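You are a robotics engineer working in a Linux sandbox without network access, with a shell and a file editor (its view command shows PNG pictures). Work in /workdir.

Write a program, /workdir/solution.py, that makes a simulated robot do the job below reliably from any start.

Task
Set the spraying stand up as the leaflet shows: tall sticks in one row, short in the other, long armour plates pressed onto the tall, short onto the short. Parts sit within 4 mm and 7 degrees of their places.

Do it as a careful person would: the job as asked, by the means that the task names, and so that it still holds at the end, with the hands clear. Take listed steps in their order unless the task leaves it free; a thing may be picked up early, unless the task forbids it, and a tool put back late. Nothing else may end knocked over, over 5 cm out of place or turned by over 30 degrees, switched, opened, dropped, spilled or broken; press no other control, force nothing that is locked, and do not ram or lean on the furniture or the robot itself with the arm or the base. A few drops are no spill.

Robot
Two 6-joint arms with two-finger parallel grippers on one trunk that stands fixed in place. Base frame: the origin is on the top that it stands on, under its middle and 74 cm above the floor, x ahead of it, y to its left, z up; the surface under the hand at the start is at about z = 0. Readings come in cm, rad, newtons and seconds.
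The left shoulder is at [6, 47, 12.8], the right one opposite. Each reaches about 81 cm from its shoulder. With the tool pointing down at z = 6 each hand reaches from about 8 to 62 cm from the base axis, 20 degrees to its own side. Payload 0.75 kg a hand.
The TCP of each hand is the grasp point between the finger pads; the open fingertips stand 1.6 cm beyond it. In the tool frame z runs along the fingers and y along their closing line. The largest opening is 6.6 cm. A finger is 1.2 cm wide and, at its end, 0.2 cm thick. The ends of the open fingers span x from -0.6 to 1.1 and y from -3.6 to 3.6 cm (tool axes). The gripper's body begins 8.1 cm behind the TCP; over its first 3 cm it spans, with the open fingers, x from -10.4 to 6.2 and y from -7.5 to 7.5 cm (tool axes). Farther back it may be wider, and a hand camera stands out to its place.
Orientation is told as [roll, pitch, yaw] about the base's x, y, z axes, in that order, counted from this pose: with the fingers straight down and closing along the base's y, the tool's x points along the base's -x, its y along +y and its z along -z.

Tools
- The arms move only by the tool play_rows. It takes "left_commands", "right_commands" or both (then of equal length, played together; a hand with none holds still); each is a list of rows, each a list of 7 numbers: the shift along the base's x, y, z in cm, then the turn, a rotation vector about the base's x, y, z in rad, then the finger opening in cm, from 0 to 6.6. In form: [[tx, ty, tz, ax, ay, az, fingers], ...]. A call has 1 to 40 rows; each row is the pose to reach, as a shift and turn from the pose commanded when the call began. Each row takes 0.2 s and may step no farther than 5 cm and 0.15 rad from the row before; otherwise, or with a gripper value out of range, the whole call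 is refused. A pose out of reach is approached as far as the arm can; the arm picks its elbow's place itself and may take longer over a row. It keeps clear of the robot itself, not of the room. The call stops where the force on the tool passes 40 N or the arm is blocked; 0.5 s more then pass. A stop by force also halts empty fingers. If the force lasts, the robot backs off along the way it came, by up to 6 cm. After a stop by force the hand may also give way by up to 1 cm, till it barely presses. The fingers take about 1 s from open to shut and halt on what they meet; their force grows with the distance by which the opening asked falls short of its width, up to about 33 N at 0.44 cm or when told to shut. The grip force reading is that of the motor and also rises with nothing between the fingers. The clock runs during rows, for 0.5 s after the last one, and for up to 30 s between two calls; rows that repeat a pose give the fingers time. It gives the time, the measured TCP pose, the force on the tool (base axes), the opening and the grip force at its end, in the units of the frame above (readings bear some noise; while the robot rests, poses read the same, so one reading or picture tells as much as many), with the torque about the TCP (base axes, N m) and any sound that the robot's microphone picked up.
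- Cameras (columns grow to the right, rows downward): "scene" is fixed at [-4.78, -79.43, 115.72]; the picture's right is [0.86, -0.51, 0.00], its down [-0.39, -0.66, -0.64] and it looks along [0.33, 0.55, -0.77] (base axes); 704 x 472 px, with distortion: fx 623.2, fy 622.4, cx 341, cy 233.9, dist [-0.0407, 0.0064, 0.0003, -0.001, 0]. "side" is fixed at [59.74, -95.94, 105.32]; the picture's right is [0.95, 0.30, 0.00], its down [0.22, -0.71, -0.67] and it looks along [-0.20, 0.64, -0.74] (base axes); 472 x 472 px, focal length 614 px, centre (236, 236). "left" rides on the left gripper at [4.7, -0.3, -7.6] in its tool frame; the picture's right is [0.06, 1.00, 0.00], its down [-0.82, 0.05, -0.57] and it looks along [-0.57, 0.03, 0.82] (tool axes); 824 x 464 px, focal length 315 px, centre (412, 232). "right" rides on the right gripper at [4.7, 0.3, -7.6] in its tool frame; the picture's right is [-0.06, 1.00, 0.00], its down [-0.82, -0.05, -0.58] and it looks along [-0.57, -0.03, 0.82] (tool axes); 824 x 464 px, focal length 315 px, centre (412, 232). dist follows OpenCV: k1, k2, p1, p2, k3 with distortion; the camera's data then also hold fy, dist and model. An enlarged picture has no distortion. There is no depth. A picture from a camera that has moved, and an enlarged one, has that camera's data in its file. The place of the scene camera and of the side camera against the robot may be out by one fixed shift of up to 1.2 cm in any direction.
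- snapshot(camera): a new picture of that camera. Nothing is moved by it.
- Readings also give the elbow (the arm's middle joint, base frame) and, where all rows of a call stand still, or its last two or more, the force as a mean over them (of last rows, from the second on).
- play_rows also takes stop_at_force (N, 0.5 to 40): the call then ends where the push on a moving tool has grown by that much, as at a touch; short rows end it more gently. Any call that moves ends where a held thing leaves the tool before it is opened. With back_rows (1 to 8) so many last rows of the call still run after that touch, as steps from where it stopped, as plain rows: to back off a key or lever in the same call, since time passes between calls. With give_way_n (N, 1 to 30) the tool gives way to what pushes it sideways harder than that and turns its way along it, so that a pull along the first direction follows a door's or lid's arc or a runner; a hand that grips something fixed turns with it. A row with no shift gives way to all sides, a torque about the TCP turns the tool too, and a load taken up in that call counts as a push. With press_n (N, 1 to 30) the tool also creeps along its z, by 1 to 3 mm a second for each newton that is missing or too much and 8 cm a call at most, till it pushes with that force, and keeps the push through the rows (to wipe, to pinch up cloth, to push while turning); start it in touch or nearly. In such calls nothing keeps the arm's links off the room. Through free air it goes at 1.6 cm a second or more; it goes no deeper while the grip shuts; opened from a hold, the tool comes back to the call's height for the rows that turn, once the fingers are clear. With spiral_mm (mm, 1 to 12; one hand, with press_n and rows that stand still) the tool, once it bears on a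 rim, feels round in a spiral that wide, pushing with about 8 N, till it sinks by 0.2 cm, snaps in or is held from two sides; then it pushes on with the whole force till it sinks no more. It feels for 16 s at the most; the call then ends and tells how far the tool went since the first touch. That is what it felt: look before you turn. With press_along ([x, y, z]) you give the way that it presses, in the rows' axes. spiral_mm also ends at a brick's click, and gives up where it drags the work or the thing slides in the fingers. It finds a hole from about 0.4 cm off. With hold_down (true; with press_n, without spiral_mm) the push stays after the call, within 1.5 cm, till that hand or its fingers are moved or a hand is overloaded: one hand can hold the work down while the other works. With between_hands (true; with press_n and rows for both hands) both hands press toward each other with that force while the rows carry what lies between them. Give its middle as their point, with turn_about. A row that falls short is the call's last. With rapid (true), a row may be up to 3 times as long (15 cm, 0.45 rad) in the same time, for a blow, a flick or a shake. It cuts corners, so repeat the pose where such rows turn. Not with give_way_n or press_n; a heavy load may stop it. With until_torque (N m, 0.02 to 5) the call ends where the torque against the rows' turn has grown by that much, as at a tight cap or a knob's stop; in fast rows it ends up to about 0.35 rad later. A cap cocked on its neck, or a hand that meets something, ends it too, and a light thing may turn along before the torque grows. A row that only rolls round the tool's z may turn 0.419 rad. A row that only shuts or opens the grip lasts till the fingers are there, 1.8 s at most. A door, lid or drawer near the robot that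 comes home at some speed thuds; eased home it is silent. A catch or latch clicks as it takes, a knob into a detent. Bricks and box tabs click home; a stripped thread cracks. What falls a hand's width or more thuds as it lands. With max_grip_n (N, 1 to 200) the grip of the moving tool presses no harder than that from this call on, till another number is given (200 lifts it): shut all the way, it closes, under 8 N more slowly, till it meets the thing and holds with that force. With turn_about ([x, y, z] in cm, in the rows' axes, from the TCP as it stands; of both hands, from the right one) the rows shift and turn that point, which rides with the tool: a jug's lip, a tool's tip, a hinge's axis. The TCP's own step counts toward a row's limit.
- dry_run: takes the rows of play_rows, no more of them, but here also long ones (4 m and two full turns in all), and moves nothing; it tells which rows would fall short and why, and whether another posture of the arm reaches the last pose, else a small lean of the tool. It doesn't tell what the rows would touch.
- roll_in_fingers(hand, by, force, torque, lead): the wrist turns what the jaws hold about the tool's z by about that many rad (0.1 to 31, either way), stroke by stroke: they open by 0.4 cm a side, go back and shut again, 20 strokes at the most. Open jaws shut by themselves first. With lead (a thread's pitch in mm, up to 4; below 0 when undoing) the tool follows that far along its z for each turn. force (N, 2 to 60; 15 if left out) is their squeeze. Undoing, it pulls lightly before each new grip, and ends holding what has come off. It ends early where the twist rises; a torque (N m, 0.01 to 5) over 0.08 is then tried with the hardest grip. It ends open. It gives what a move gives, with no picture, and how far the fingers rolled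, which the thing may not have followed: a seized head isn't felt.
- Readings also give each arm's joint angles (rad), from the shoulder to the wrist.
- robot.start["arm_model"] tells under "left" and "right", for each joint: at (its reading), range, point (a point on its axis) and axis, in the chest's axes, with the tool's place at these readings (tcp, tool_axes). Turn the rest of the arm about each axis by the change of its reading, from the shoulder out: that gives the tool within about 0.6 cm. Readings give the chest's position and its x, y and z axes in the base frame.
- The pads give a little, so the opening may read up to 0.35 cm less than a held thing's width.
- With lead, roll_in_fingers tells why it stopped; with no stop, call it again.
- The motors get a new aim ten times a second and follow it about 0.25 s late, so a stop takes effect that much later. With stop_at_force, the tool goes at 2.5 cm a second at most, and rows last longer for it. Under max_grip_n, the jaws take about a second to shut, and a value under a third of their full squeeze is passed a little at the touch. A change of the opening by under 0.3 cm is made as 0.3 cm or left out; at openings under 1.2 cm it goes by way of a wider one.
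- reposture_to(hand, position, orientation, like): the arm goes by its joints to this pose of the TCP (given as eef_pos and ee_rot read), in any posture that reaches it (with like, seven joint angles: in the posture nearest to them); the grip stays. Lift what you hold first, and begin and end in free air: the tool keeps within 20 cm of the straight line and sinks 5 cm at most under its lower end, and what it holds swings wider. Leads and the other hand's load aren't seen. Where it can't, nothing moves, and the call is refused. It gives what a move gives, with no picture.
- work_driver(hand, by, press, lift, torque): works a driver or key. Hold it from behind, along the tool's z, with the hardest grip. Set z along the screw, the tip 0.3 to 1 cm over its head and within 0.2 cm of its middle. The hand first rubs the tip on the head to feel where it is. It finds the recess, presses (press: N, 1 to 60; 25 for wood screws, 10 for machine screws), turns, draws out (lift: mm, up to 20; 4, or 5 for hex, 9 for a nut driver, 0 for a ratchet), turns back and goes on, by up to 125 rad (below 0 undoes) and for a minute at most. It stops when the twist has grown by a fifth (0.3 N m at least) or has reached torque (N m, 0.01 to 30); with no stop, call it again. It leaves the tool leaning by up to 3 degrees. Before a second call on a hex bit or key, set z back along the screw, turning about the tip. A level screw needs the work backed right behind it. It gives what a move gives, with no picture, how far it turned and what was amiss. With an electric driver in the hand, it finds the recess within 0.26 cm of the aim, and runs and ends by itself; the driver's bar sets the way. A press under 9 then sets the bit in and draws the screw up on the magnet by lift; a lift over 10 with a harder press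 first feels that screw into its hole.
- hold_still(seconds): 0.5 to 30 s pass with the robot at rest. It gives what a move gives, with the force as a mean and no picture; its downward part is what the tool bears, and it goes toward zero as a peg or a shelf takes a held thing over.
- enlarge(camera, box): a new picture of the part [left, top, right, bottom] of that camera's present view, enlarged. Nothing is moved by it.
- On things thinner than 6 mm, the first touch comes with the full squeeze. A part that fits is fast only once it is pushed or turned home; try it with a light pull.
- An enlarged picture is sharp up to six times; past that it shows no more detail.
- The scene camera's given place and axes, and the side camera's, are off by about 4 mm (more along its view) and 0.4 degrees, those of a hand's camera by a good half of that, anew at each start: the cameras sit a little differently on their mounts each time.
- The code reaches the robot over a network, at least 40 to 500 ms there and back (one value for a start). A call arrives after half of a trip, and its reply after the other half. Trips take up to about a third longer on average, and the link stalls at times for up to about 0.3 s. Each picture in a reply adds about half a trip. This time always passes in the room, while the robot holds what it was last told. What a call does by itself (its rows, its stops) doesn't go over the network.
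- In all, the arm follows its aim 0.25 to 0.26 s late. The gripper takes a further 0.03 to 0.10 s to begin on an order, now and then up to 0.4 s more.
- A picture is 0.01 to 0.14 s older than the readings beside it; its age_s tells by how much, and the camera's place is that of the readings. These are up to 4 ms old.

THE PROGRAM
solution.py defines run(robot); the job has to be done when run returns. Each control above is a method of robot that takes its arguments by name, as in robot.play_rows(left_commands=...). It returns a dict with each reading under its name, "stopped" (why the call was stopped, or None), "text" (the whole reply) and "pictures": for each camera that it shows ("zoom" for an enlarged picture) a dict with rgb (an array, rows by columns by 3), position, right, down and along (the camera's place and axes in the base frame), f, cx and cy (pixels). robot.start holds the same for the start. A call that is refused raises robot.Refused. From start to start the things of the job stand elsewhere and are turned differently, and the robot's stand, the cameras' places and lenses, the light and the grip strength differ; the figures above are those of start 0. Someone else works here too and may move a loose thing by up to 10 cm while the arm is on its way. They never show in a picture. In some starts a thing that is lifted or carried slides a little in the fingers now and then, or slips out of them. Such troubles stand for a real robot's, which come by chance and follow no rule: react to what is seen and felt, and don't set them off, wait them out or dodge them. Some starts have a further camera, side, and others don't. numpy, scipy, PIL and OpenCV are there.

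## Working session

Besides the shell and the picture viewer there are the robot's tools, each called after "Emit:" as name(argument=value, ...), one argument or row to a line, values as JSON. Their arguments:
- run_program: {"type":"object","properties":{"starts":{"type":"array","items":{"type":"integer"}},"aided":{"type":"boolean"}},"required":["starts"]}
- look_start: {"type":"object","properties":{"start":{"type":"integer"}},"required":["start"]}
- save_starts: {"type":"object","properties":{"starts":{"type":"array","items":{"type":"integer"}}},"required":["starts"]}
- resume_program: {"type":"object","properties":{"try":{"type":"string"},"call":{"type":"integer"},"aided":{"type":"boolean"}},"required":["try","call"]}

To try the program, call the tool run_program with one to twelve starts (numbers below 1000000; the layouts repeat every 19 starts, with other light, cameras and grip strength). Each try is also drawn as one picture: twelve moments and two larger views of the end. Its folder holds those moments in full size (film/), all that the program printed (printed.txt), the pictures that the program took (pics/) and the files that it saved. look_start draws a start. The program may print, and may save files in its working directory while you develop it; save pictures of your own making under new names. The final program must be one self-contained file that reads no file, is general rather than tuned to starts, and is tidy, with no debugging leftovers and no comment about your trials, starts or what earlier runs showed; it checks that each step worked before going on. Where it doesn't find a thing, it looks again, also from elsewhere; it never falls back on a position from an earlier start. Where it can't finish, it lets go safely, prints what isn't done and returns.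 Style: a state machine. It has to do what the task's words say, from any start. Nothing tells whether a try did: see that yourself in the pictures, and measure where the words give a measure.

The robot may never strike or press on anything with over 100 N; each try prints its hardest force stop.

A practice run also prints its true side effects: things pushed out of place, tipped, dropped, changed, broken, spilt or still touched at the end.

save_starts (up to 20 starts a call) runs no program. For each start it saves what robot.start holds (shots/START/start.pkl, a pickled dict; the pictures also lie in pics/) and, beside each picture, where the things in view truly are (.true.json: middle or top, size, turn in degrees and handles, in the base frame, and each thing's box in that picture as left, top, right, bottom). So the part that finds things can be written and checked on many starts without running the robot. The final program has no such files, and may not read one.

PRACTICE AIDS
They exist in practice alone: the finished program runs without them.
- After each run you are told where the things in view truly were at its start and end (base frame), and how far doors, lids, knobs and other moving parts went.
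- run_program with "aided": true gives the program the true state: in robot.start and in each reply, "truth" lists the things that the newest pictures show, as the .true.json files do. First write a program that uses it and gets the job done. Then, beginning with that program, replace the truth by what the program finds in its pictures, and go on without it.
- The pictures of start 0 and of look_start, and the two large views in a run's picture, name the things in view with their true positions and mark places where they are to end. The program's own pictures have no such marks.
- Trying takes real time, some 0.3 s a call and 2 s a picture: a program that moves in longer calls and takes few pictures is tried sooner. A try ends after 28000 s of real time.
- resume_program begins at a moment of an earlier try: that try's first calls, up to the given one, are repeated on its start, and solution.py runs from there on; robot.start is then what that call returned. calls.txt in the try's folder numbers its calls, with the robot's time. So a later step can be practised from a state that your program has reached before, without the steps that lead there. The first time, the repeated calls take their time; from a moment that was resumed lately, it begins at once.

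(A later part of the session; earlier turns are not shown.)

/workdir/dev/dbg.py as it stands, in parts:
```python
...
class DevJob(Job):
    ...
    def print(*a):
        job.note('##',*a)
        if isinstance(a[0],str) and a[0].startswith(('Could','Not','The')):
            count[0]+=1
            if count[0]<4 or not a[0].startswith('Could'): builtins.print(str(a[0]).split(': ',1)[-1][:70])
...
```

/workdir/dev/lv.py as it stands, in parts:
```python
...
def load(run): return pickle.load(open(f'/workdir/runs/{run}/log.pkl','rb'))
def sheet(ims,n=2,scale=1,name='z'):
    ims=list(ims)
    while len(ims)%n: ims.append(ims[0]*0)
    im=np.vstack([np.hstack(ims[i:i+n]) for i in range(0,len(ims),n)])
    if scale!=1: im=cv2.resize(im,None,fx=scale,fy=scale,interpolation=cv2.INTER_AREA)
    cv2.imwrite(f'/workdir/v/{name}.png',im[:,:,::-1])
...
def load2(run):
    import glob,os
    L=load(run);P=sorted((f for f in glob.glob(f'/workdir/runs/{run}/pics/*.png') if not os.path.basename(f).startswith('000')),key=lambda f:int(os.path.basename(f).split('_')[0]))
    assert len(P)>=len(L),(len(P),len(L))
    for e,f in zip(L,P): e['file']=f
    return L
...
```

```bash
cd /workdir; cat src/25_arm.py; cat dev/u2.py; cat dev/fault2.py; cat dev/dbg.py
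```

```text
# -------------------------------------------------------------------- arms

WIDE_OPEN = 6.6
FINGER_TIP = 1.65
TIPS = np.array([0.15, 0, FINGER_TIP])
# Cross-sections of a finger in tool axes: z, x from, x to, gap behind the pad, thickness.
FINGER = np.array([[FINGER_TIP, -0.35, 0.7, 0.0, 0.2], [0.0, -1.0, 0.95, 0.05, 0.9], [-2.0, -2.0, 1.45, 0.2, 1.8],
                   [-4.6, -3.2, 2.5, 0.4, 2.7], [-5.6, -3.0, 2.4, 0.4, 2.7]])
# Balls that cover the rest of the hand, in tool axes: x, y, z, radius.
HAND_BODY = np.array([[x, y, -8.6, 1.7] for x in (-1.4, 1.4) for y in np.linspace(-6.3, 6.3, 8)]
                     + [[4.8, y, -8.7, 1.9] for y in (-0.7, 0.7)] + [[3.2, 0, -11.0, 2.2]]
                     + [[x, 0, -11.7, 3.0] for x in (-4.5, -7.3, -10.0)]
                     + [[0, y, -12.0, 3.3] for y in (-2, 2)] + [[0, 0, -16.0, 3.5], [0, 0, -20.0, 4.0]])


def finger_corners(opening, side, sections=FINGER):
    return np.array([[x, side * (opening / 2 + y), z]
                     for z, x0, x1, y0, y1 in sections for x in (x0, x1) for y in (y0, y1)])


def finger_skin():
    """Small balls spread over the surface of the shut finger on the +y side."""
    balls = []
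    for z in (FINGER_TIP, 1.0, 0.3, -0.5, -1.3, -2.2, -3.3, -4.6, -6.2):
        x0, x1, y0, y1 = (np.interp(-z, -FINGER[:, 0], FINGER[:, k]) for k in range(1, 5))
        balls += [[x, y, z, 0.2 * ramp(-z, 0, 4)]
                  for x in np.linspace(x0, x1, int((x1 - x0) / 1.3) + 2) for y in (y0, y1)]
    return np.array(balls)


FINGER_SKIN = finger_skin()


def hand_balls(opening):
    finger = FINGER_SKIN + [0, opening / 2, 0, 0]
    return np.vstack([finger, finger * [1, -1, 1, 1], HAND_BODY])


class Arm:
    """One arm: where its hand truly is, and moves that allow for the joints' friction and give."""
    FRICTION = np.array([2.5, 10.5, 7.5, 3.0, 3.0, 2.5]) * 1e-3
    STICKING = np.array([0, 1, 1, 0, 0, 0])
    STIFFNESS = np.array([90, 280, 340, 60, 220, 50]) * 100.0

    def __init__(self, robot, name, calibration):
        self.robot, self.name, self.calibration = robot, name, calibration
        start = robot.start
        self.kin = Kinematics(start["arm_model"][name], np.array(start["chest position"]))
        self.side = np.sign(self.kin.shoulder[1])
        self.grip = WIDE_OPEN
        self.snaps = self.looks = 0
        self.drift = 0.1
        self.read(start)
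        self.eye = inv(self.kin.forward(self.q)) @ camera_pose(start["pictures"][name])
        self.command = self.q_seen = self.q

    def read(self, reply):
        angles = Rotation.from_euler("xyz", reply[self.name + "_ee_rot"]).as_matrix()
        q = self.kin.inverse(pose(reply[self.name + "_eef_pos"], angles @ tool_rotation(0)))
        joints = np.array(reply[self.name + "_joint angles"])[Kinematics.MOVING]
        self.q = (q + joints) / 2 if np.all(np.abs(q - joints) < 0.02) else joints
        self.opening = reply[self.name + "_opening"]
        self.snaps += "snap" in str(reply.get("heard", ""))

    def read_camera(self, camera):
        """Takes the joints' state from a picture's camera pose, and averages the camera's place on the hand."""
        self.looks += 1
        if self.looks < 6:
            self.eye = nudged(self.eye, offset(self.eye, inv(self.kin.forward(self.q)) @ camera) / (self.looks + 1))
        q = self.kin.inverse(camera @ inv(self.eye))
        self.q = q if np.all(np.abs(q - self.q) < 0.02) else self.q
        self.calibration.forget_play(self.name, self.q - self.q_seen)
        self.q_seen = self.q

    def _bias(self, q, errors):
        C = Calibration
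        return errors[..., C.OFFSET] + errors[..., C.PLAY] + errors[..., C.SAG] * self.kin.gravity_arms(q)

    def tool_at(self, q, errors=None):
        """The true tool pose at these joint readings."""
        errors = self.calibration.errors(self.name) if errors is None else errors
        T = self.kin.forward(q + self._bias(q, errors))
        T[..., :3, 3] += errors[..., Calibration.BASE]
        return T

    def camera_in_tool(self, errors=None):
        errors = self.calibration.errors(self.name) if errors is None else errors
        return nudged(self.eye, errors[Calibration.EYE])

    @property
    def tool(self):
        return self.tool_at(self.q)

    def joints_for(self, T):
        """The joint readings at which the tool truly has the poses T."""
        errors = self.calibration.errors(self.name)
        q = self.kin.inverse(shifted(np.asarray(T), -errors[Calibration.BASE]))
        return q - self._bias(q - errors[Calibration.OFFSET], errors)

    def bones(self, q):
        """The true tool poses, and the places of shoulder, elbow and wrist."""
        errors = self.calibration.errors(self.name)
        tools, points, _ = self.kin.chain(q + self._bias(q, errors))
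        return shifted(tools, errors[Calibration.BASE]), points[..., [1, 2, 4], :] + errors[Calibration.BASE]

    def play(self, commands):
        """Sends joint commands as rows; returns why the call stopped, or None."""
        origin, poses = self.kin.forward(self.command), self.kin.forward(commands)
        rows = np.c_[poses[:, :3, 3] - origin[:3, 3], rotvec(poses[:, :3, :3] @ origin[:3, :3].T),
                     np.full(len(poses), self.grip)]
        reply = self.robot.play_rows(**{self.name + "_commands": rows.tolist()})
        self.read(reply)
        stopped = reply["stopped"] or next((reply[key] for key in reply if "out of reach" in key), None)
        self.command = self.q if stopped else commands[-1]
        return stopped

    def run(self, commands):
        for part in np.array_split(np.array(commands), -(-len(commands) // 22)):
            stopped = self.play(part)
            if stopped:
                raise Trouble(f"the {self.name} arm was stopped: {stopped}")

    def _eased(self, a, b, speed):
        """Joint commands from a to b, gentle at both ends and within the limits of a row."""
        poses = self.kin.forward(np.linspace(a, b, 21))
        shift = np.linalg.norm(np.diff(poses[:, :3, 3], axis=0), axis=1).max() * 20
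        turn = np.linalg.norm(rotvec(poses[1:, :3, :3] @ poses[:-1, :3, :3].swapaxes(1, 2)), axis=1).max() * 20
        count = max(1, int(np.ceil(max(shift / speed, turn / 0.135))))
        pace = np.ones(1) if count == 1 else np.r_[0.5, np.ones(count - 1), 0.5]
        return list(a + (np.cumsum(pace) / pace.sum())[:, None] * (b - a))

    def move(self, waypoints, speed=4.0):
        """Moves through joint waypoints, each command leading its goal by the joint's friction."""
        if not np.all(np.isfinite(waypoints)):
            raise Trouble(f"a pose is out of the {self.name} arm's reach")
        start = q = self.q
        lead, commands = self.command - q, []
        for goal in waypoints:
            command = q + lead
            lead = lead + (np.sign(goal - q) * self.FRICTION - lead) * ramp(np.abs(goal - q), 0.0008, 0.003)
            commands += self._eased(command, goal + lead, speed)
            q = goal
        lead = lead * self.STICKING
        self.run(commands + commands[-1:] + [q + lead])
        lag = np.clip(self.command - self.q, -self.FRICTION, self.FRICTION)
        self.command = self.q + np.where(np.abs(q - start) > 0.015, lead, lag)

    def glide(self, T, speed=1.5):
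        """Moves the tool straight to the pose T."""
        start, way = self.tool, offset(self.tool, T)
        count = int(np.ceil(max(np.linalg.norm(way[:3]) / 1.5, np.linalg.norm(way[3:]) / 0.1, 1)))
        self.move(self.joints_for([nudged(start, way * k / count) for k in range(1, count + 1)]), speed)

    def _levers(self, point):
        """How a point of the tool moves with each joint."""
        tool, pivots, axes = self.kin.chain(self.q)
        return np.cross(axes, apply(tool, point) - pivots).T

    def _sidestep(self, point, target):
        """The change, in the joints that stick least, that brings a point of the tool plumb over target."""
        ease = np.array([1.0, 0.0, 0.0, 1.5, 2.0, 0.0])
        J = self._levers(point)[:2] * ease
        return ease * (J.T @ np.linalg.solve(J @ J.T + 9 * np.eye(2), (target - apply(self.tool, point))[:2]))

    def trim(self, point, target, tolerance=0.1):
        for _ in range(3):
            if np.linalg.norm((target - apply(self.tool, point))[:2]) > tolerance:
                self.move([self.q + self._sidestep(point, target)], speed=1.0)

    def creep(self, point, target, stride=0.5):
        """Takes a point of the tool up or down to target in short steps that keep it plumb; stops if held up.

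        On its way down the arm drifts towards its shoulder, so each step aims farther out by what the last ones missed.
        """
        way, stalls = np.sign(target[2] - apply(self.tool, point)[2]), 0
        outward = (way < 0) * unit((target - self.kin.shoulder) * [1, 1, 0])
        while stalls < 2:
            height = apply(self.tool, point)[2]
            left = way * (target[2] - height)
            if left < 0.12:
                break
            step = left / np.ceil(left / stride) + 0.2 * (stalls > 0 and left > 0.45)
            here, there = self.joints_for([self.tool, shifted(self.tool, way * step * EZ)])
            self.move([self.q + there - here + 0.8 * self._sidestep(point, target + self.drift * outward)], speed=0.6)
            self.drift = np.clip(self.drift + 0.5 * (target - apply(self.tool, point)) @ outward, -0.1, 0.4)
            stalls = 0 if way * (apply(self.tool, point)[2] - height) > 0.3 * step else stalls + 1

    def settle(self, T, point, speed=1.0):
        """Glides to the pose T and brings a point of the tool to its place there; returns the miss."""
        target = apply(T, point)
        for _ in range(2):
            self.glide(T, speed)
            if abs(apply(self.tool, point)[2] - target[2]) < 0.12:
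                break
        self.trim(point, target)
        if abs(apply(self.tool, point)[2] - target[2]) > 0.22:
            self.creep(point, target)
        if apply(self.tool, point)[2] - target[2] > 0.12:
            self.relax()
        return np.linalg.norm(apply(self.tool, point) - target)

    def push(self, point, height, forces):
        """Presses a point of the tool down on something about so high, by each force in turn, and keeps it plumb."""
        tool, start, levers = self.kin.forward(self.q), apply(self.tool, point), self._levers(point)
        aside, drop = np.zeros(2), min(height - start[2], 0)
        for force in forces:
            give = -levers[2] * force / self.STIFFNESS
            command = (self.kin.inverse(shifted(tool, np.r_[aside, drop]))
                       + give + np.tanh(give / self.FRICTION) * self.FRICTION)
            self.run([(command + self.command) / 2, command, command])
            yield force
            gone = apply(self.tool, point) - start
            aside, drop = aside - 0.5 * gone[:2], gone[2]

    def relax(self):
        self.run(self._eased(self.command, self.q, 1.5))

        self.grip = float(min(opening, WIDE_OPEN))
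        self.run([self.command] * 3)


from lv import *
C=pickle.load(open(f'/workdir/runs/{sys.argv[1]}/calls.pkl','rb'));lo,hi=int(sys.argv[2]),int(sys.argv[3]);P=np.array(eval(sys.argv[4]));R=float(sys.argv[5]) if len(sys.argv)>5 else 1.5;last=set()
for i in range(lo,hi):
    f,k,r=C[i];h='left' if 'left_commands' in k else 'right'
    s=set((t['name'][0]+t['name'].split()[-1][0],*t['centre'],t['tilt'],t['yaw']) for t in r.get('truth') or [] if np.linalg.norm(np.array(t['centre'][:2])-P)<R)
    if f=='play_rows':print(i,h[0],*(r.get(h+k,'') for k in('_eef_pos','_force','_opening')),r.get('heard',''),(r['stopped'] or '')[:20],sorted(s-last))
    else: print(i,f,r.get('heard',''))
    last=s
class FaultJob(DevJob):
    """Practice only: pulls a bare short stick out and lets it fall on the stand, unknown to the program."""
    def __init__(s,robot):
        super().__init__(robot)
        s.g=np.random.default_rng(int(abs(robot.start['left_eef_pos'][0])*1000+abs(robot.start['right_eef_pos'][1])*100))
        s.after=int(s.g.integers(0,4));s.phase=0
    def step(s,state):
        w=s.world
        if s.phase==0 and state is State.CHOOSE and not w.open_places(SHORT_STICK) and 4-len(w.open_places(SHORT_PLATE))>=s.after:
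            bare=[h for h in range(4,8) if (SHORT_PLATE,h) not in w.mounted]
            s.phase=2
            if bare:
                s.mount=(SHORT_STICK,int(s.g.choice(bare)));s.victim=w.mounted.pop(s.mount);w.loose.append(s.victim);s.phase=1
                leg=Planner(w,SHORT_STICK,[s.victim]).route([Place(w.seat(*s.mount),mount=s.mount)],direct=True)
                if leg: s.leg=leg;return State.APPROACH
                s.phase=2;w.loose.remove(s.victim);w.mounted[s.mount]=s.victim
        if s.phase==1 and state is State.CARRY and s.hold:
            s.phase=2;a=s.arm
            d=w.calibration.stand[:3,:3]@np.array([s.g.uniform(1.0,2.0),s.g.uniform(-1.5,1.5),-1.0])
            builtins.print('drop hole',s.mount[1],'after',s.after);s.note('## DROP')
            a.glide(shifted(a.tool,d),speed=1.0);a.set_grip(3.0);s.hold=s.leg=None
            s.victim.T=w.seat(*s.mount);w.mounted[s.mount]=s.victim
            a.glide(backed(a.tool,5));s.robot.hold_still(seconds=1)
            return State.CHOOSE
        return super().step(state)
DevJob=FaultJob
Job.MAX_TROUBLES=20


import pickle,time,traceback,builtins
np.set_printoptions(precision=2,suppress=True,linewidth=200)
class Spy:
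    def __init__(s,robot): s.r=robot; s.calls=[]; s.start=robot.start; s.Refused=robot.Refused; s.last=robot.start
    def __getattr__(s,n):
        f=getattr(s.r,n)
        def g(**k):
            r=f(**k); s.last=r; s.calls.append((n,k,{a:b for a,b in r.items() if a not in('pictures','text')})); return r
        return g
class DevJob(Job):
    STOP=None
    def __init__(s,robot):
        super().__init__(robot);s.log=[];s.f=open('trace.txt','w');s.state=None;s.t0=time.time()
    def note(s,*a): builtins.print(*a,file=s.f,flush=True)
    def step(s,state):
        s.state=state;t=time.process_time();n=len(s.robot.calls)
        new=super().step(state)
        x=''
        if state is State.CHOOSE and new is State.APPROACH:
            l=s.leg;x=f'{l.arm.name} {l.part.kind.name} {l.part.centre} z{l.part.T[:3,2]} w{l.width} -> {l.place.mount[1] if l.place.mount else l.place.T[:3,3]} cost {l.cost:.1f} z{(l.part.T@l.grasp)[:3,2]}'
        if state in(State.ORIENT,State.SEARCH) and s.world: x=str([s.world.missing(k) for k in STEPS])
        if s.hold and hasattr(s.hold,'fit'): x+=f' hold {s.hold.T[:3,3]} found {s.hold.fit.found:.2f} seen {s.hold.fit.seen:.2f} miss {np.array(s.miss())}'
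        if state is State.CHECK and s.place.mount in s.world.mounted: x=str(offset(s.world.seat(*s.place.mount),s.world.mounted[s.place.mount].T)*[1,1,1,57,57,57])+str(s.world.mounted[s.place.mount].home)
        s.note(f"{state.name}>{new.name} call {n}-{len(s.robot.calls)} look {len(s.log)} t {s.robot.last.get('t')} cpu {time.process_time()-t:.1f} {x}")
        if s.STOP and s.STOP(s): return State.FINISH
        return new
    def look(s):
        v=super().look();w=s.world;h=s.hold
        s.log.append(dict(state=s.state.name,call=len(s.robot.calls),arm=s.arm.name,T=v.T,tool=v.tool,q=s.arm.q,opening=s.arm.opening,marks=v.marks,stand=w.calibration.stand,mat=w.mat,bal=s.balance[s.arm.name],
            racks={k.name:r for k,r in w.racks.items()},leaflet=w.leaflet,loose=[(p.kind.name,p.T) for p in w.loose],mounted=[(k.name,i) for k,i in w.mounted],hold=h and (h.kind.name,h.T,h.width),
            target=s.leg and (s.leg.part.kind.name,s.leg.part.T),truth=s.robot.last.get('truth'),x=w.calibration.x.copy()))
        return v
def run(robot):
    global print
    job=DevJob(Spy(robot));count=[0]
    def print(*a):
        job.note('##',*a)
        if isinstance(a[0],str) and a[0].startswith(('Could','Not','The')):
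            count[0]+=1
            if count[0]<4 or not a[0].startswith('Could'): builtins.print(str(a[0]).split(': ',1)[-1][:70])
    try: job.run()
    except Exception: builtins.print(traceback.format_exc()[-700:]);job.note(traceback.format_exc())
    finally:
        pickle.dump(job.log,open('log.pkl','wb'));pickle.dump(job.robot.calls,open('calls.pkl','wb'));job.f.close()
        builtins.print('real',round(time.time()-job.t0),'cpu',round(time.process_time()),'troubles',job.troubles)
```

```bash
cd /workdir/dev; cp -r ../src ../src_041; tail -45 ../runs/041_start143/trace.txt | cut -c1-220; python u2.py 041_start143 588 602 47,-3 8
```

```text
SEARCH>CHOOSE call 590-594 look 168 t None cpu 1.4 [0, 0, 0, 0]
CHOOSE>SHOVE call 594-594 look 168 t None cpu 9.0 
## Could not push a lying stick to where the hand has room: the right arm was stopped: stopped in row 11 (right hand): the force on the tool passed its limit at 116 N (the readings are from after the stop); the commanded
SHOVE>RECOVER call 594-597 look 169 t 1180.3 cpu 11.3 
RECOVER>CHOOSE call 597-599 look 170 t None cpu 1.0 
CHOOSE>SEARCH call 599-599 look 170 t None cpu 0.0 
SEARCH>CHOOSE call 599-601 look 171 t None cpu 2.3 [0, -1, 1, 0]
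CHOOSE>SEARCH call 601-601 look 171 t None cpu 0.0 
SEARCH>CHOOSE call 601-603 look 172 t None cpu 1.6 [0, -1, 1, 0]
CHOOSE>SEARCH call 603-603 look 172 t None cpu 0.0 
SEARCH>CHOOSE call 603-606 look 173 t None cpu 1.0 [0, -2, 1, 0]
CHOOSE>SEARCH call 606-606 look 173 t None cpu 0.0 
SEARCH>CHOOSE call 606-608 look 174 t None cpu 0.5 [0, -2, 0, 0]
CHOOSE>APPROACH call 608-608 look 174 t None cpu 3.7 left short stick [45.66  4.19  3.8 ] z[ 0.32  0.95 -0.  ] w1.2 -> [27.54  6.07  1.4 ] cost 36.7 z[-0.39 -0.55 -0.74]
## Could not hover over the part and measure it: the short stick does not show where it was
APPROACH>RECOVER call 608-611 look 175 t None cpu 0.2 
RECOVER>CHOOSE call 611-614 look 176 t None cpu 1.5 
CHOOSE>SEARCH call 614-614 look 176 t None cpu 0.0 
## Could not look for parts that are not accounted for: the left arm was stopped: stopped in row 1 (left hand): the force on the tool passed its limit at 40 N (the readings are from after the stop); the commanded pose is
SEARCH>RECOVER call 614-616 look 176 t 1230.1 cpu 0.2 [0, -2, 1, 0]
## Could not get clear after a step went wrong: a pose is out of the left arm's reach
RECOVER>RECOVER call 616-617 look 176 t 1231.3 cpu 0.0 
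## Could not get clear after a step went wrong: a pose is out of the left arm's reach
RECOVER>RECOVER call 617-618 look 176 t 1232.5 cpu 0.0 
## Could not get clear after a step went wrong: a pose is out of the left arm's reach
RECOVER>RECOVER call 618-619 look 176 t 1233.8 cpu 0.0 
## Could not get clear after a step went wrong: a pose is out of the left arm's reach
RECOVER>RECOVER call 619-620 look 176 t 1235.0 cpu 0.0 
## Could not get clear after a step went wrong: a pose is out of the left arm's reach
RECOVER>RECOVER call 620-621 look 176 t 1236.2 cpu 0.0 
## Could not get clear after a step went wrong: a pose is out of the left arm's reach
RECOVER>RECOVER call 621-622 look 176 t 1237.4 cpu 0.0 
## Could not get clear after a step went wrong: a pose is out of the left arm's reach
RECOVER>RECOVER call 622-623 look 176 t 1238.7 cpu 0.0 
## Could not get clear after a step went wrong: a pose is out of the left arm's reach
RECOVER>RECOVER call 623-624 look 176 t 1239.9 cpu 0.0 
## Could not get clear after a step went wrong: a pose is out of the left arm's reach
RECOVER>RECOVER call 624-625 look 176 t 1241.1 cpu 0.0 
## Could not get clear after a step went wrong: a pose is out of the left arm's reach
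RECOVER>RECOVER call 625-626 look 176 t 1242.4 cpu 0.0 
## Could not get clear after a step went wrong: a pose is out of the left arm's reach
RECOVER>RECOVER call 626-627 look 176 t 1243.6 cpu 0.0 
## Not done: short stick 2, short plate 2
## Could not park the arms and report: the left arm was stopped: stopped in row 15 (left hand): the arm was blocked; the commanded pose is now the measured one
FINISH>RECOVER call 627-628 look 176 t 1247.8 cpu 0.0 
588 l [39.52, 14.08, 15.25] [7.5, -6.3, 1.2] 6.61   [('lp', 44.2, 2.7, 11.2, 0, -88.0), ('lp', 44.3, -2.7, 11.2, 0, 102.0), ('lp', 44.4, -8.1, 11.2, 0, -98.0), ('ss', 46.0, -4.9, 3.9, 86, 56.0), ('ts', 44.2, 2.7, 6.5, 0, -90.0), ('ts', 44.3, -2.7, 6.5, 0, -109.0), ('ts', 44.4, -8.1, 6.5, 0, 173.0)]
589 snapshot 
590 l [32.43, 45.43, 24.38] [5.3, -0.7, 3.1] 6.61   []
591 r [39.4, -38.54, 21.13] [-5.2, -1.7, -2.8] 6.61   []
592 r [41.65, -29.33, 16.61] [-4.0, -3.0, -0.7] 6.61   []
593 snapshot 
594 r [48.92, -6.1, 9.33] [-12.1, -8.6, -1.0] 0.0   []
595 snapshot 
596 r [48.33, -3.91, 11.77] [1.9, 0.0, -1.1] 0.0 pop, thud, thud, thud, thud stopped in row 11 (r []
597 r [48.75, -4.23, 12.5] [7.7, 4.2, 2.4] 3.01 thud, thud, thud, thud  []
598 snapshot 
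599 r [38.87, -2.4, 14.72] [-6.4, -9.3, -2.8] 6.61   []
600 snapshot 
601 r [34.79, -37.7, 18.92] [6.0, 2.2, 1.6] 6.61   []
```

```bash
cd /workdir/dev; cat lv.py | head -60; cat sheet.py; python - <<'E'
import pickle,numpy as np
C=pickle.load(open('/workdir/runs/041_start143/calls.pkl','rb'))
np.set_printoptions(precision=2,suppress=True,linewidth=200)
for i in (594,596):
    f,k,r=C[i]; print(i,np.array(k['right_commands']))
    print({a:b for a,b in r.items() if a.startswith('right') or a in('stopped','heard')})
for i in range(584,597):
    f,k,r=C[i]
    for t in r.get('truth') or []:
        if 'stand' in t['name'] or 'leaflet' in t['name'] or ('short stick' in t['name'] and t['tilt']>20): print(i,t['name'],t.get('centre'),t.get('size'),t.get('tilt'),t.get('yaw'))
E
python sheet.py 041_start143 166,167,168,169 2
```

```text
import pickle,numpy as np,sys,cv2,json,time
sys.path.insert(0,'/workdir/dev')
from lib import *
np.set_printoptions(precision=2,suppress=True,linewidth=200)
def mkview(e):
    v=View(e['p'],e['bal']);v.T=e['T'];v.tool=e['tool'];v.raw=e['p']['rgb'];v.tag=e.get('tag','');v.e=e
    if e['p']['f']<400: v.hide_fingers(e['opening'])
    return v
def load(run): return pickle.load(open(f'/workdir/runs/{run}/log.pkl','rb'))
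def sheet(ims,n=2,scale=1,name='z'):
    ims=list(ims)
    while len(ims)%n: ims.append(ims[0]*0)
    im=np.vstack([np.hstack(ims[i:i+n]) for i in range(0,len(ims),n)])
    if scale!=1: im=cv2.resize(im,None,fx=scale,fy=scale,interpolation=cv2.INTER_AREA)
    cv2.imwrite(f'/workdir/v/{name}.png',im[:,:,::-1])
def drawbox(im,v,T,half,col=(0,255,0),k=1,o=(0,0)):
    import itertools
    C=np.array(list(itertools.product((-1,1),repeat=3)))
    for i in range(8):
        for j in range(i):
            if np.abs(C[i]-C[j]).sum()==2:
                p=(v.project(apply(T,np.linspace(C[i],C[j],12)*half))-o+0.5)*k-0.5;p=p[np.isfinite(p).all(1)&(np.abs(p)<5000).all(1)]
                if len(p)>1: cv2.polylines(im,[(p*16).astype(np.int32)],False,col,1,cv2.LINE_AA,4)
def truth(s):
    import re
    out=[];on=False
    for l in open('/workdir/v/a1.txt'):
        if l.startswith('start'): on=int(l.split()[1])==s%19;continue
        if on:
            m=re.match(r'\s*(\w+) .*?(\w+) (\[.*?\]) (\[.*?\]) (\S+) (\S+)',l);out.append((m[1]+' '+m[2],np.array(eval(m[3])),float(m[5]),float(m[6]),eval(m[4])))
    return out
def mkworld(L):
    S=L[-1]['stand'];cal=Calibration(('left','right'),np.r_[S[:2,3],np.arctan2(S[1,0],S[0,0])])
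    return World(cal,L[0]['mat'],[(6,47,0),(6,-47,0)])
KINDS={k.name:k for k in STEPS}
def load2(run):
    import glob,os
    L=load(run);P=sorted((f for f in glob.glob(f'/workdir/runs/{run}/pics/*.png') if not os.path.basename(f).startswith('000')),key=lambda f:int(os.path.basename(f).split('_')[0]))
    assert len(P)>=len(L),(len(P),len(L))
    for e,f in zip(L,P): e['file']=f
    return L
def view2(e):
    p=json.load(open(e['file'][:-3]+'json'));p['rgb']=cv2.imread(e['file'])[:,:,::-1]
    v=View(p,e['bal']);v.T=e['T'];v.tool=e['tool'];v.raw=np.ascontiguousarray(p['rgb']);v.e=e;v.marks=e['marks'];v.hide_fingers(e['opening']);v.blend_label(e['mat']);return v
class FakeArm:
    def __init__(s,y): s.kin=type('K',(),dict(shoulder=np.array([6,y,12.8])))
def world2(e,parts=True):
    S=e['stand'];cal=Calibration(('left','right'),np.r_[S[:2,3],np.arctan2(S[1,0],S[0,0])])
    w=World(cal,e['mat'],[FakeArm(47),FakeArm(-47)]);w.racks={KINDS[k]:r for k,r in e['racks'].items()};w.leaflet=e['leaflet']
    if parts:
        w.loose=[Part(KINDS[k],T) for k,T in e['loose']];w.mounted={(KINDS[k],i):Part(KINDS[k],w.seat(KINDS[k],i)) for k,i in e['mounted']}
    return w
def to_true(e,start):
    T=truth(start);m=np.mean([t[1][:2] for t in T if 'stick' in t[0]],0)-[8.65,0]
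    return flat_pose(*m,0)@inv(e['mat'])
def tname(t): n=t['name'].split();return n[0]+' '+n[-1]
def crop_draw(v,centre,half,k,draw):
    c=v.project(centre);o=np.maximum((c-half).astype(int),0);im=np.zeros((2*half,2*half,3),np.uint8);a=v.raw[o[1]:o[1]+2*half,o[0]:o[0]+2*half];im[:a.shape[0],:a.shape[1]]=a
    im=cv2.resize(im,None,fx=k,fy=k,interpolation=cv2.INTER_CUBIC)
    def dots(P,col):
import sys,cv2,numpy as np,glob,os
run=sys.argv[1];ids=[int(x) for x in sys.argv[2].split(',')];cols=int(sys.argv[3]) if len(sys.argv)>3 else 3
ims=[]
for i in ids:
    f=[g for g in glob.glob(f'/workdir/runs/{run}/pics/*.png') if int(os.path.basename(g).split('_')[0])==i][0]
    im=cv2.imread(f)[0:400,112:712];cv2.putText(im,os.path.basename(f)[:-4],(5,20),0,0.7,(0,255,255),2);ims.append(im)
while len(ims)%cols: ims.append(0*ims[0])
S=np.vstack([np.hstack(ims[k:k+cols]) for k in range(0,len(ims),cols)])
s=min(1,1600/S.shape[1]);cv2.imwrite('/workdir/v/sheet.png',cv2.resize(S,None,fx=s,fy=s,interpolation=cv2.INTER_AREA))
594 [[ 0.55  0.97  0.1   0.02  0.01 -0.06  0.  ]
 [ 1.59  2.92  0.27  0.07  0.03 -0.18  0.  ]
 [ 2.55  4.87  0.41  0.11  0.06 -0.3   0.  ]
 [ 3.44  6.8   0.51  0.16  0.09 -0.42  0.  ]
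 [ 4.24  8.72  0.59  0.19  0.13 -0.53  0.  ]
 [ 4.94 10.61  0.64  0.23  0.17 -0.64  0.  ]
 [ 5.55 12.48  0.66  0.26  0.22 -0.75  0.  ]
 [ 6.07 14.3   0.65  0.28  0.27 -0.86  0.  ]
 [ 6.48 16.07  0.63  0.3   0.33 -0.96  0.  ]
 [ 6.79 17.78  0.58  0.32  0.39 -1.06  0.  ]
 [ 6.99 19.43  0.5   0.33  0.46 -1.16  0.  ]
 [ 7.08 21.01  0.41  0.33  0.53 -1.26  0.  ]
 [ 7.06 22.51  0.3   0.32  0.6  -1.35  0.  ]
 [ 7.01 23.23  0.24  0.31  0.64 -1.39  0.  ]
 [ 7.09 23.28 -1.51  0.28  0.65 -1.4   0.  ]
 [ 7.11 23.29 -5.01  0.22  0.67 -1.42  0.  ]
 [ 7.05 23.25 -6.75  0.19  0.67 -1.43  0.  ]
 [ 7.05 23.25 -6.75  0.19  0.67 -1.43  0.  ]
 [ 7.23 23.14 -6.79  0.2   0.67 -1.43  0.  ]]
{'stopped': None, 'right_eef_pos': [48.92, -6.1, 9.33], 'right_ee_rot': [0.428, -0.41, 1.276], 'right_force': [-12.1, -8.6, -1.0], 'right_ft_torque': [0.05, -0.11, -0.06], 'right_opening': 0.0, 'right_grasp_force': 26.0, 'right_joint angles': [0.574, 0.969, 0.0, 0.565, 0.583, 1.592, -0.775], 'right_elbow': [29.63, -31.69, 24.91], "right joints allow a turn about the tool's z of": [3.84, -2.269]}
596 [[-0.17  0.21 -0.09  0.   -0.    0.    0.  ]
 [-0.52  0.62 -0.27  0.01 -0.01  0.    0.  ]
 [-0.7   0.82 -0.37  0.02 -0.01  0.    0.  ]
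 [-0.81  1.   -0.67  0.02 -0.01 -0.    0.  ]
 [-1.03  1.36 -1.26  0.02 -0.01 -0.    0.  ]
 [-1.15  1.54 -1.56  0.03 -0.01 -0.    0.  ]
 [-1.27  1.71 -1.98  0.03 -0.01 -0.    0.  ]
 [-1.52  2.06 -2.82  0.03 -0.   -0.    0.  ]
 [-1.65  2.22 -3.24  0.03 -0.   -0.    0.  ]
 [-1.65  2.22 -3.24  0.03 -0.   -0.    0.  ]
 [-1.57  2.04 -3.28  0.03 -0.   -0.01  0.  ]]
{'stopped': 'stopped in row 11 (right hand): the force on the tool passed its limit at 116 N (the readings are from after the stop); the commanded pose is now the measured one', 'right_eef_pos': [48.33, -3.91, 11.77], 'right_ee_rot': [0.639, -0.045, 0.45], 'right_force': [1.9, 0.0, -1.1], 'right_ft_torque': [-0.24, 0.06, 0.09], 'right_opening': 0.0, 'right_grasp_force': 0.1, 'right_joint angles': [0.6, 0.869, 0.0, 0.696, 0.628, 1.45, 0.096], 'right_elbow': [28.09, -31.9, 27.6], "right joints allow a turn about the tool's z of": [2.793, -3.142], 'heard': 'pop, thud, thud, thud, thud'}Traceback (most recent call last):
  File "/workdir/dev/sheet.py", line 5, in <module>
    f=[g for g in glob.glob(f'/workdir/runs/{run}/pics/*.png') if int(os.path.basename(g).split('_')[0])==i][0]
      ~~~~~~~~~~~~~~~~~~~~~~~~~~~~~~~~~~~~~~~~~~~~~~~~~~~~~~~~~~~~~~~~~~~~~~~~~~~~~~~~~~~~~~~~~~~~~~~~~~~~~~^^^
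IndexError: list index out of range
```

```bash
cd /workdir/dev; ls ../runs/041_start143/pics | tail -30; ls ../runs/041_start143/pics | wc -l;  ls ../runs/041_start143; tail -90 ../runs/041_start143/trace.txt | head -48 | cut -c1-200
```

```text
626_left.json
626_left.png
631_right.json
631_right.png
634_right.json
634_right.png
636_right.json
636_right.png
640_left.json
640_left.png
642_left.json
642_left.png
647_right.json
647_right.png
649_right.json
649_right.png
652_right.json
652_right.png
654_right.json
654_right.png
656_right.json
656_right.png
659_right.json
659_right.png
662_right.json
662_right.png
665_left.json
665_left.png
668_left.json
668_left.png
360
calls.pkl
calls.txt
film
film.png
log.pkl
pics
printed.txt
solution.py
trace.txt
RECOVER>CHOOSE call 502-504 look 143 t None cpu 1.9 
CHOOSE>SEARCH call 504-504 look 143 t None cpu 0.0 
SEARCH>CHOOSE call 504-506 look 144 t None cpu 1.7 [0, 0, 1, 0]
CHOOSE>SEARCH call 506-506 look 144 t None cpu 0.0 
SEARCH>CHOOSE call 506-510 look 145 t None cpu 0.7 [0, 0, 0, 0]
CHOOSE>APPROACH call 510-510 look 145 t None cpu 4.2 left short stick [40.91 -5.06  3.8 ] z[ 0.12 -0.99 -0.  ] w1.2 -> [24.46 -3.9   1.4 ] cost 25.5 z[ 0.28 -0.31 -0.91]
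## Could not hover over the part and measure it: the short stick does not show where it was
APPROACH>RECOVER call 510-512 look 146 t None cpu 0.1 
RECOVER>CHOOSE call 512-514 look 147 t None cpu 1.4 
CHOOSE>SEARCH call 514-514 look 147 t None cpu 0.0 
SEARCH>CHOOSE call 514-518 look 148 t None cpu 0.9 [0, 0, 1, 0]
CHOOSE>SEARCH call 518-518 look 148 t None cpu 0.0 
SEARCH>CHOOSE call 518-520 look 149 t None cpu 1.5 [0, 0, 0, 0]
CHOOSE>APPROACH call 520-520 look 149 t None cpu 4.3 left short stick [44.01 -2.9   3.8 ] z[-0.87  0.5   0.  ] w1.2 -> [27.54  6.07  1.4 ] cost 35.3 z[ 0.43 -0.25 -0.87]
APPROACH>GRIP call 520-525 look 150 t None cpu 2.1 
## Could not close the fingers on the part: the short stick is not where it was
GRIP>RECOVER call 525-527 look 151 t None cpu 0.3 
RECOVER>CHOOSE call 527-530 look 152 t None cpu 1.8 
CHOOSE>APPROACH call 530-530 look 152 t None cpu 3.9 right short stick [44.34 -3.12  3.82] z[-0.86  0.51 -0.  ] w1.2 -> [24.46 -3.9   1.4 ] cost 36.5 z[ 0.43 -0.25 -0.87]
APPROACH>CHOOSE call 530-535 look 153 t None cpu 1.5 
CHOOSE>APPROACH call 535-535 look 153 t None cpu 4.1 left short stick [44.08 -2.96  3.81] z[ 0.86 -0.51 -0.  ] w1.2 -> [24.46 -3.9   1.4 ] cost 42.6 z[ 0.54 -0.06 -0.84]
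APPROACH>CHOOSE call 535-540 look 154 t None cpu 0.9 
CHOOSE>APPROACH call 540-540 look 154 t None cpu 4.6 right short stick [44.07 -2.96  3.84] z[ 0.86 -0.5  -0.03] w1.2 -> [24.46 -3.9   1.4 ] cost 44.9 z[ 0.81 -0.1  -0.58]
APPROACH>GRIP call 540-545 look 155 t None cpu 0.4 
## Could not close the fingers on the part: the short stick is not where it was
GRIP>RECOVER call 545-547 look 156 t None cpu 0.2 
RECOVER>CHOOSE call 547-550 look 157 t None cpu 0.2 
CHOOSE>APPROACH call 550-550 look 157 t None cpu 3.9 left short stick [44.08 -2.96  3.82] z[ 0.86 -0.51 -0.01] w1.2 -> [27.54  6.07  1.4 ] cost 48.6 z[ 0.82 -0.11 -0.56]
APPROACH>GRIP call 550-555 look 158 t None cpu 1.8 
## Could not close the fingers on the part: the fingers closed to 0.45 cm on a short stick
GRIP>RECOVER call 555-562 look 159 t 1047.2 cpu 0.2 
RECOVER>CHOOSE call 562-565 look 160 t None cpu 0.5 
CHOOSE>SHOVE call 565-565 look 160 t None cpu 15.1 
SHOVE>CHOOSE call 565-574 look 162 t None cpu 23.8 
CHOOSE>APPROACH call 574-574 look 162 t None cpu 3.4 right short stick [47.63 -3.69  3.02] z[-0.43 -0.63  0.65] w1.2 -> [27.5   1.07  1.4 ] cost 23.2 z[-0.41  0.57 -0.71]
## Could not hover over the part and measure it: the short stick does not show where it was
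APPROACH>RECOVER call 574-579 look 163 t None cpu 0.2 
RECOVER>CHOOSE call 579-582 look 164 t None cpu 0.4 
CHOOSE>SEARCH call 582-582 look 164 t None cpu 0.0 
SEARCH>CHOOSE call 582-584 look 165 t None cpu 2.1 [0, 0, 1, 0]
CHOOSE>SEARCH call 584-584 look 165 t None cpu 0.0 
SEARCH>CHOOSE call 584-588 look 166 t None cpu 0.9 [0, 0, 1, 0]
CHOOSE>SEARCH call 588-588 look 166 t None cpu 0.0 
SEARCH>CHOOSE call 588-590 look 167 t None cpu 1.0 [0, 0, 1, 0]
CHOOSE>SEARCH call 590-590 look 167 t None cpu 0.0 
SEARCH>CHOOSE call 590-594 look 168 t None cpu 1.4 [0, 0, 0, 0]
CHOOSE>SHOVE call 594-594 look 168 t None cpu 9.0 
## Could not push a lying stick to where the hand has room: the right arm was stopped: stopped in row 11 (right hand): the force on the tool passed its limit at 116 N (the readings are from after the 
```

```bash
cd /workdir/dev; python - <<'E'
from lv import *
L=load2('041_start143')
ims=[]
for i in (158,167,168,169):
    e=L[i];im=cv2.imread(e['file'])[:,:,::-1].copy();cv2.putText(im,str(i)+e['state'],(5,20),0,0.7,(255,255,0),2);ims.append(im)
    print(i,e['state'],e['call'],e['tool'][:3,3],e['tool'][:3,2],e['stand'][:3,3],[(k,T[:3,3],T[:3,2]) for k,T in e['loose'] if 'stick' in k])
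sheet(ims,2,1,'z')
E
```

```text
158 GRIP 557 [39.76 -1.53  5.56] [ 0.81 -0.13 -0.57] [41.55  1.03  0.  ] [('short stick', array([44.08, -2.96,  3.81]), array([ 0.86, -0.51,  0.  ]))]
167 SEARCH 594 [ 41.48 -28.56  16.67] [ 0.01 -0.02 -1.  ] [41.55  1.02  0.  ] []
168 SHOVE 596 [48.85 -5.32  8.9 ] [-0.3   0.43 -0.85] [41.55  1.02  0.  ] [('short stick', array([45.99, -3.7 ,  3.8 ]), array([ 0.87, -0.5 ,  0.  ]))]
169 RECOVER 599 [48.68 -3.38 11.99] [-0.22  0.53 -0.82] [41.55  1.02  0.  ] [('short stick', array([46.01, -3.81,  3.84]), array([ 0.85, -0.53,  0.01]))]
```

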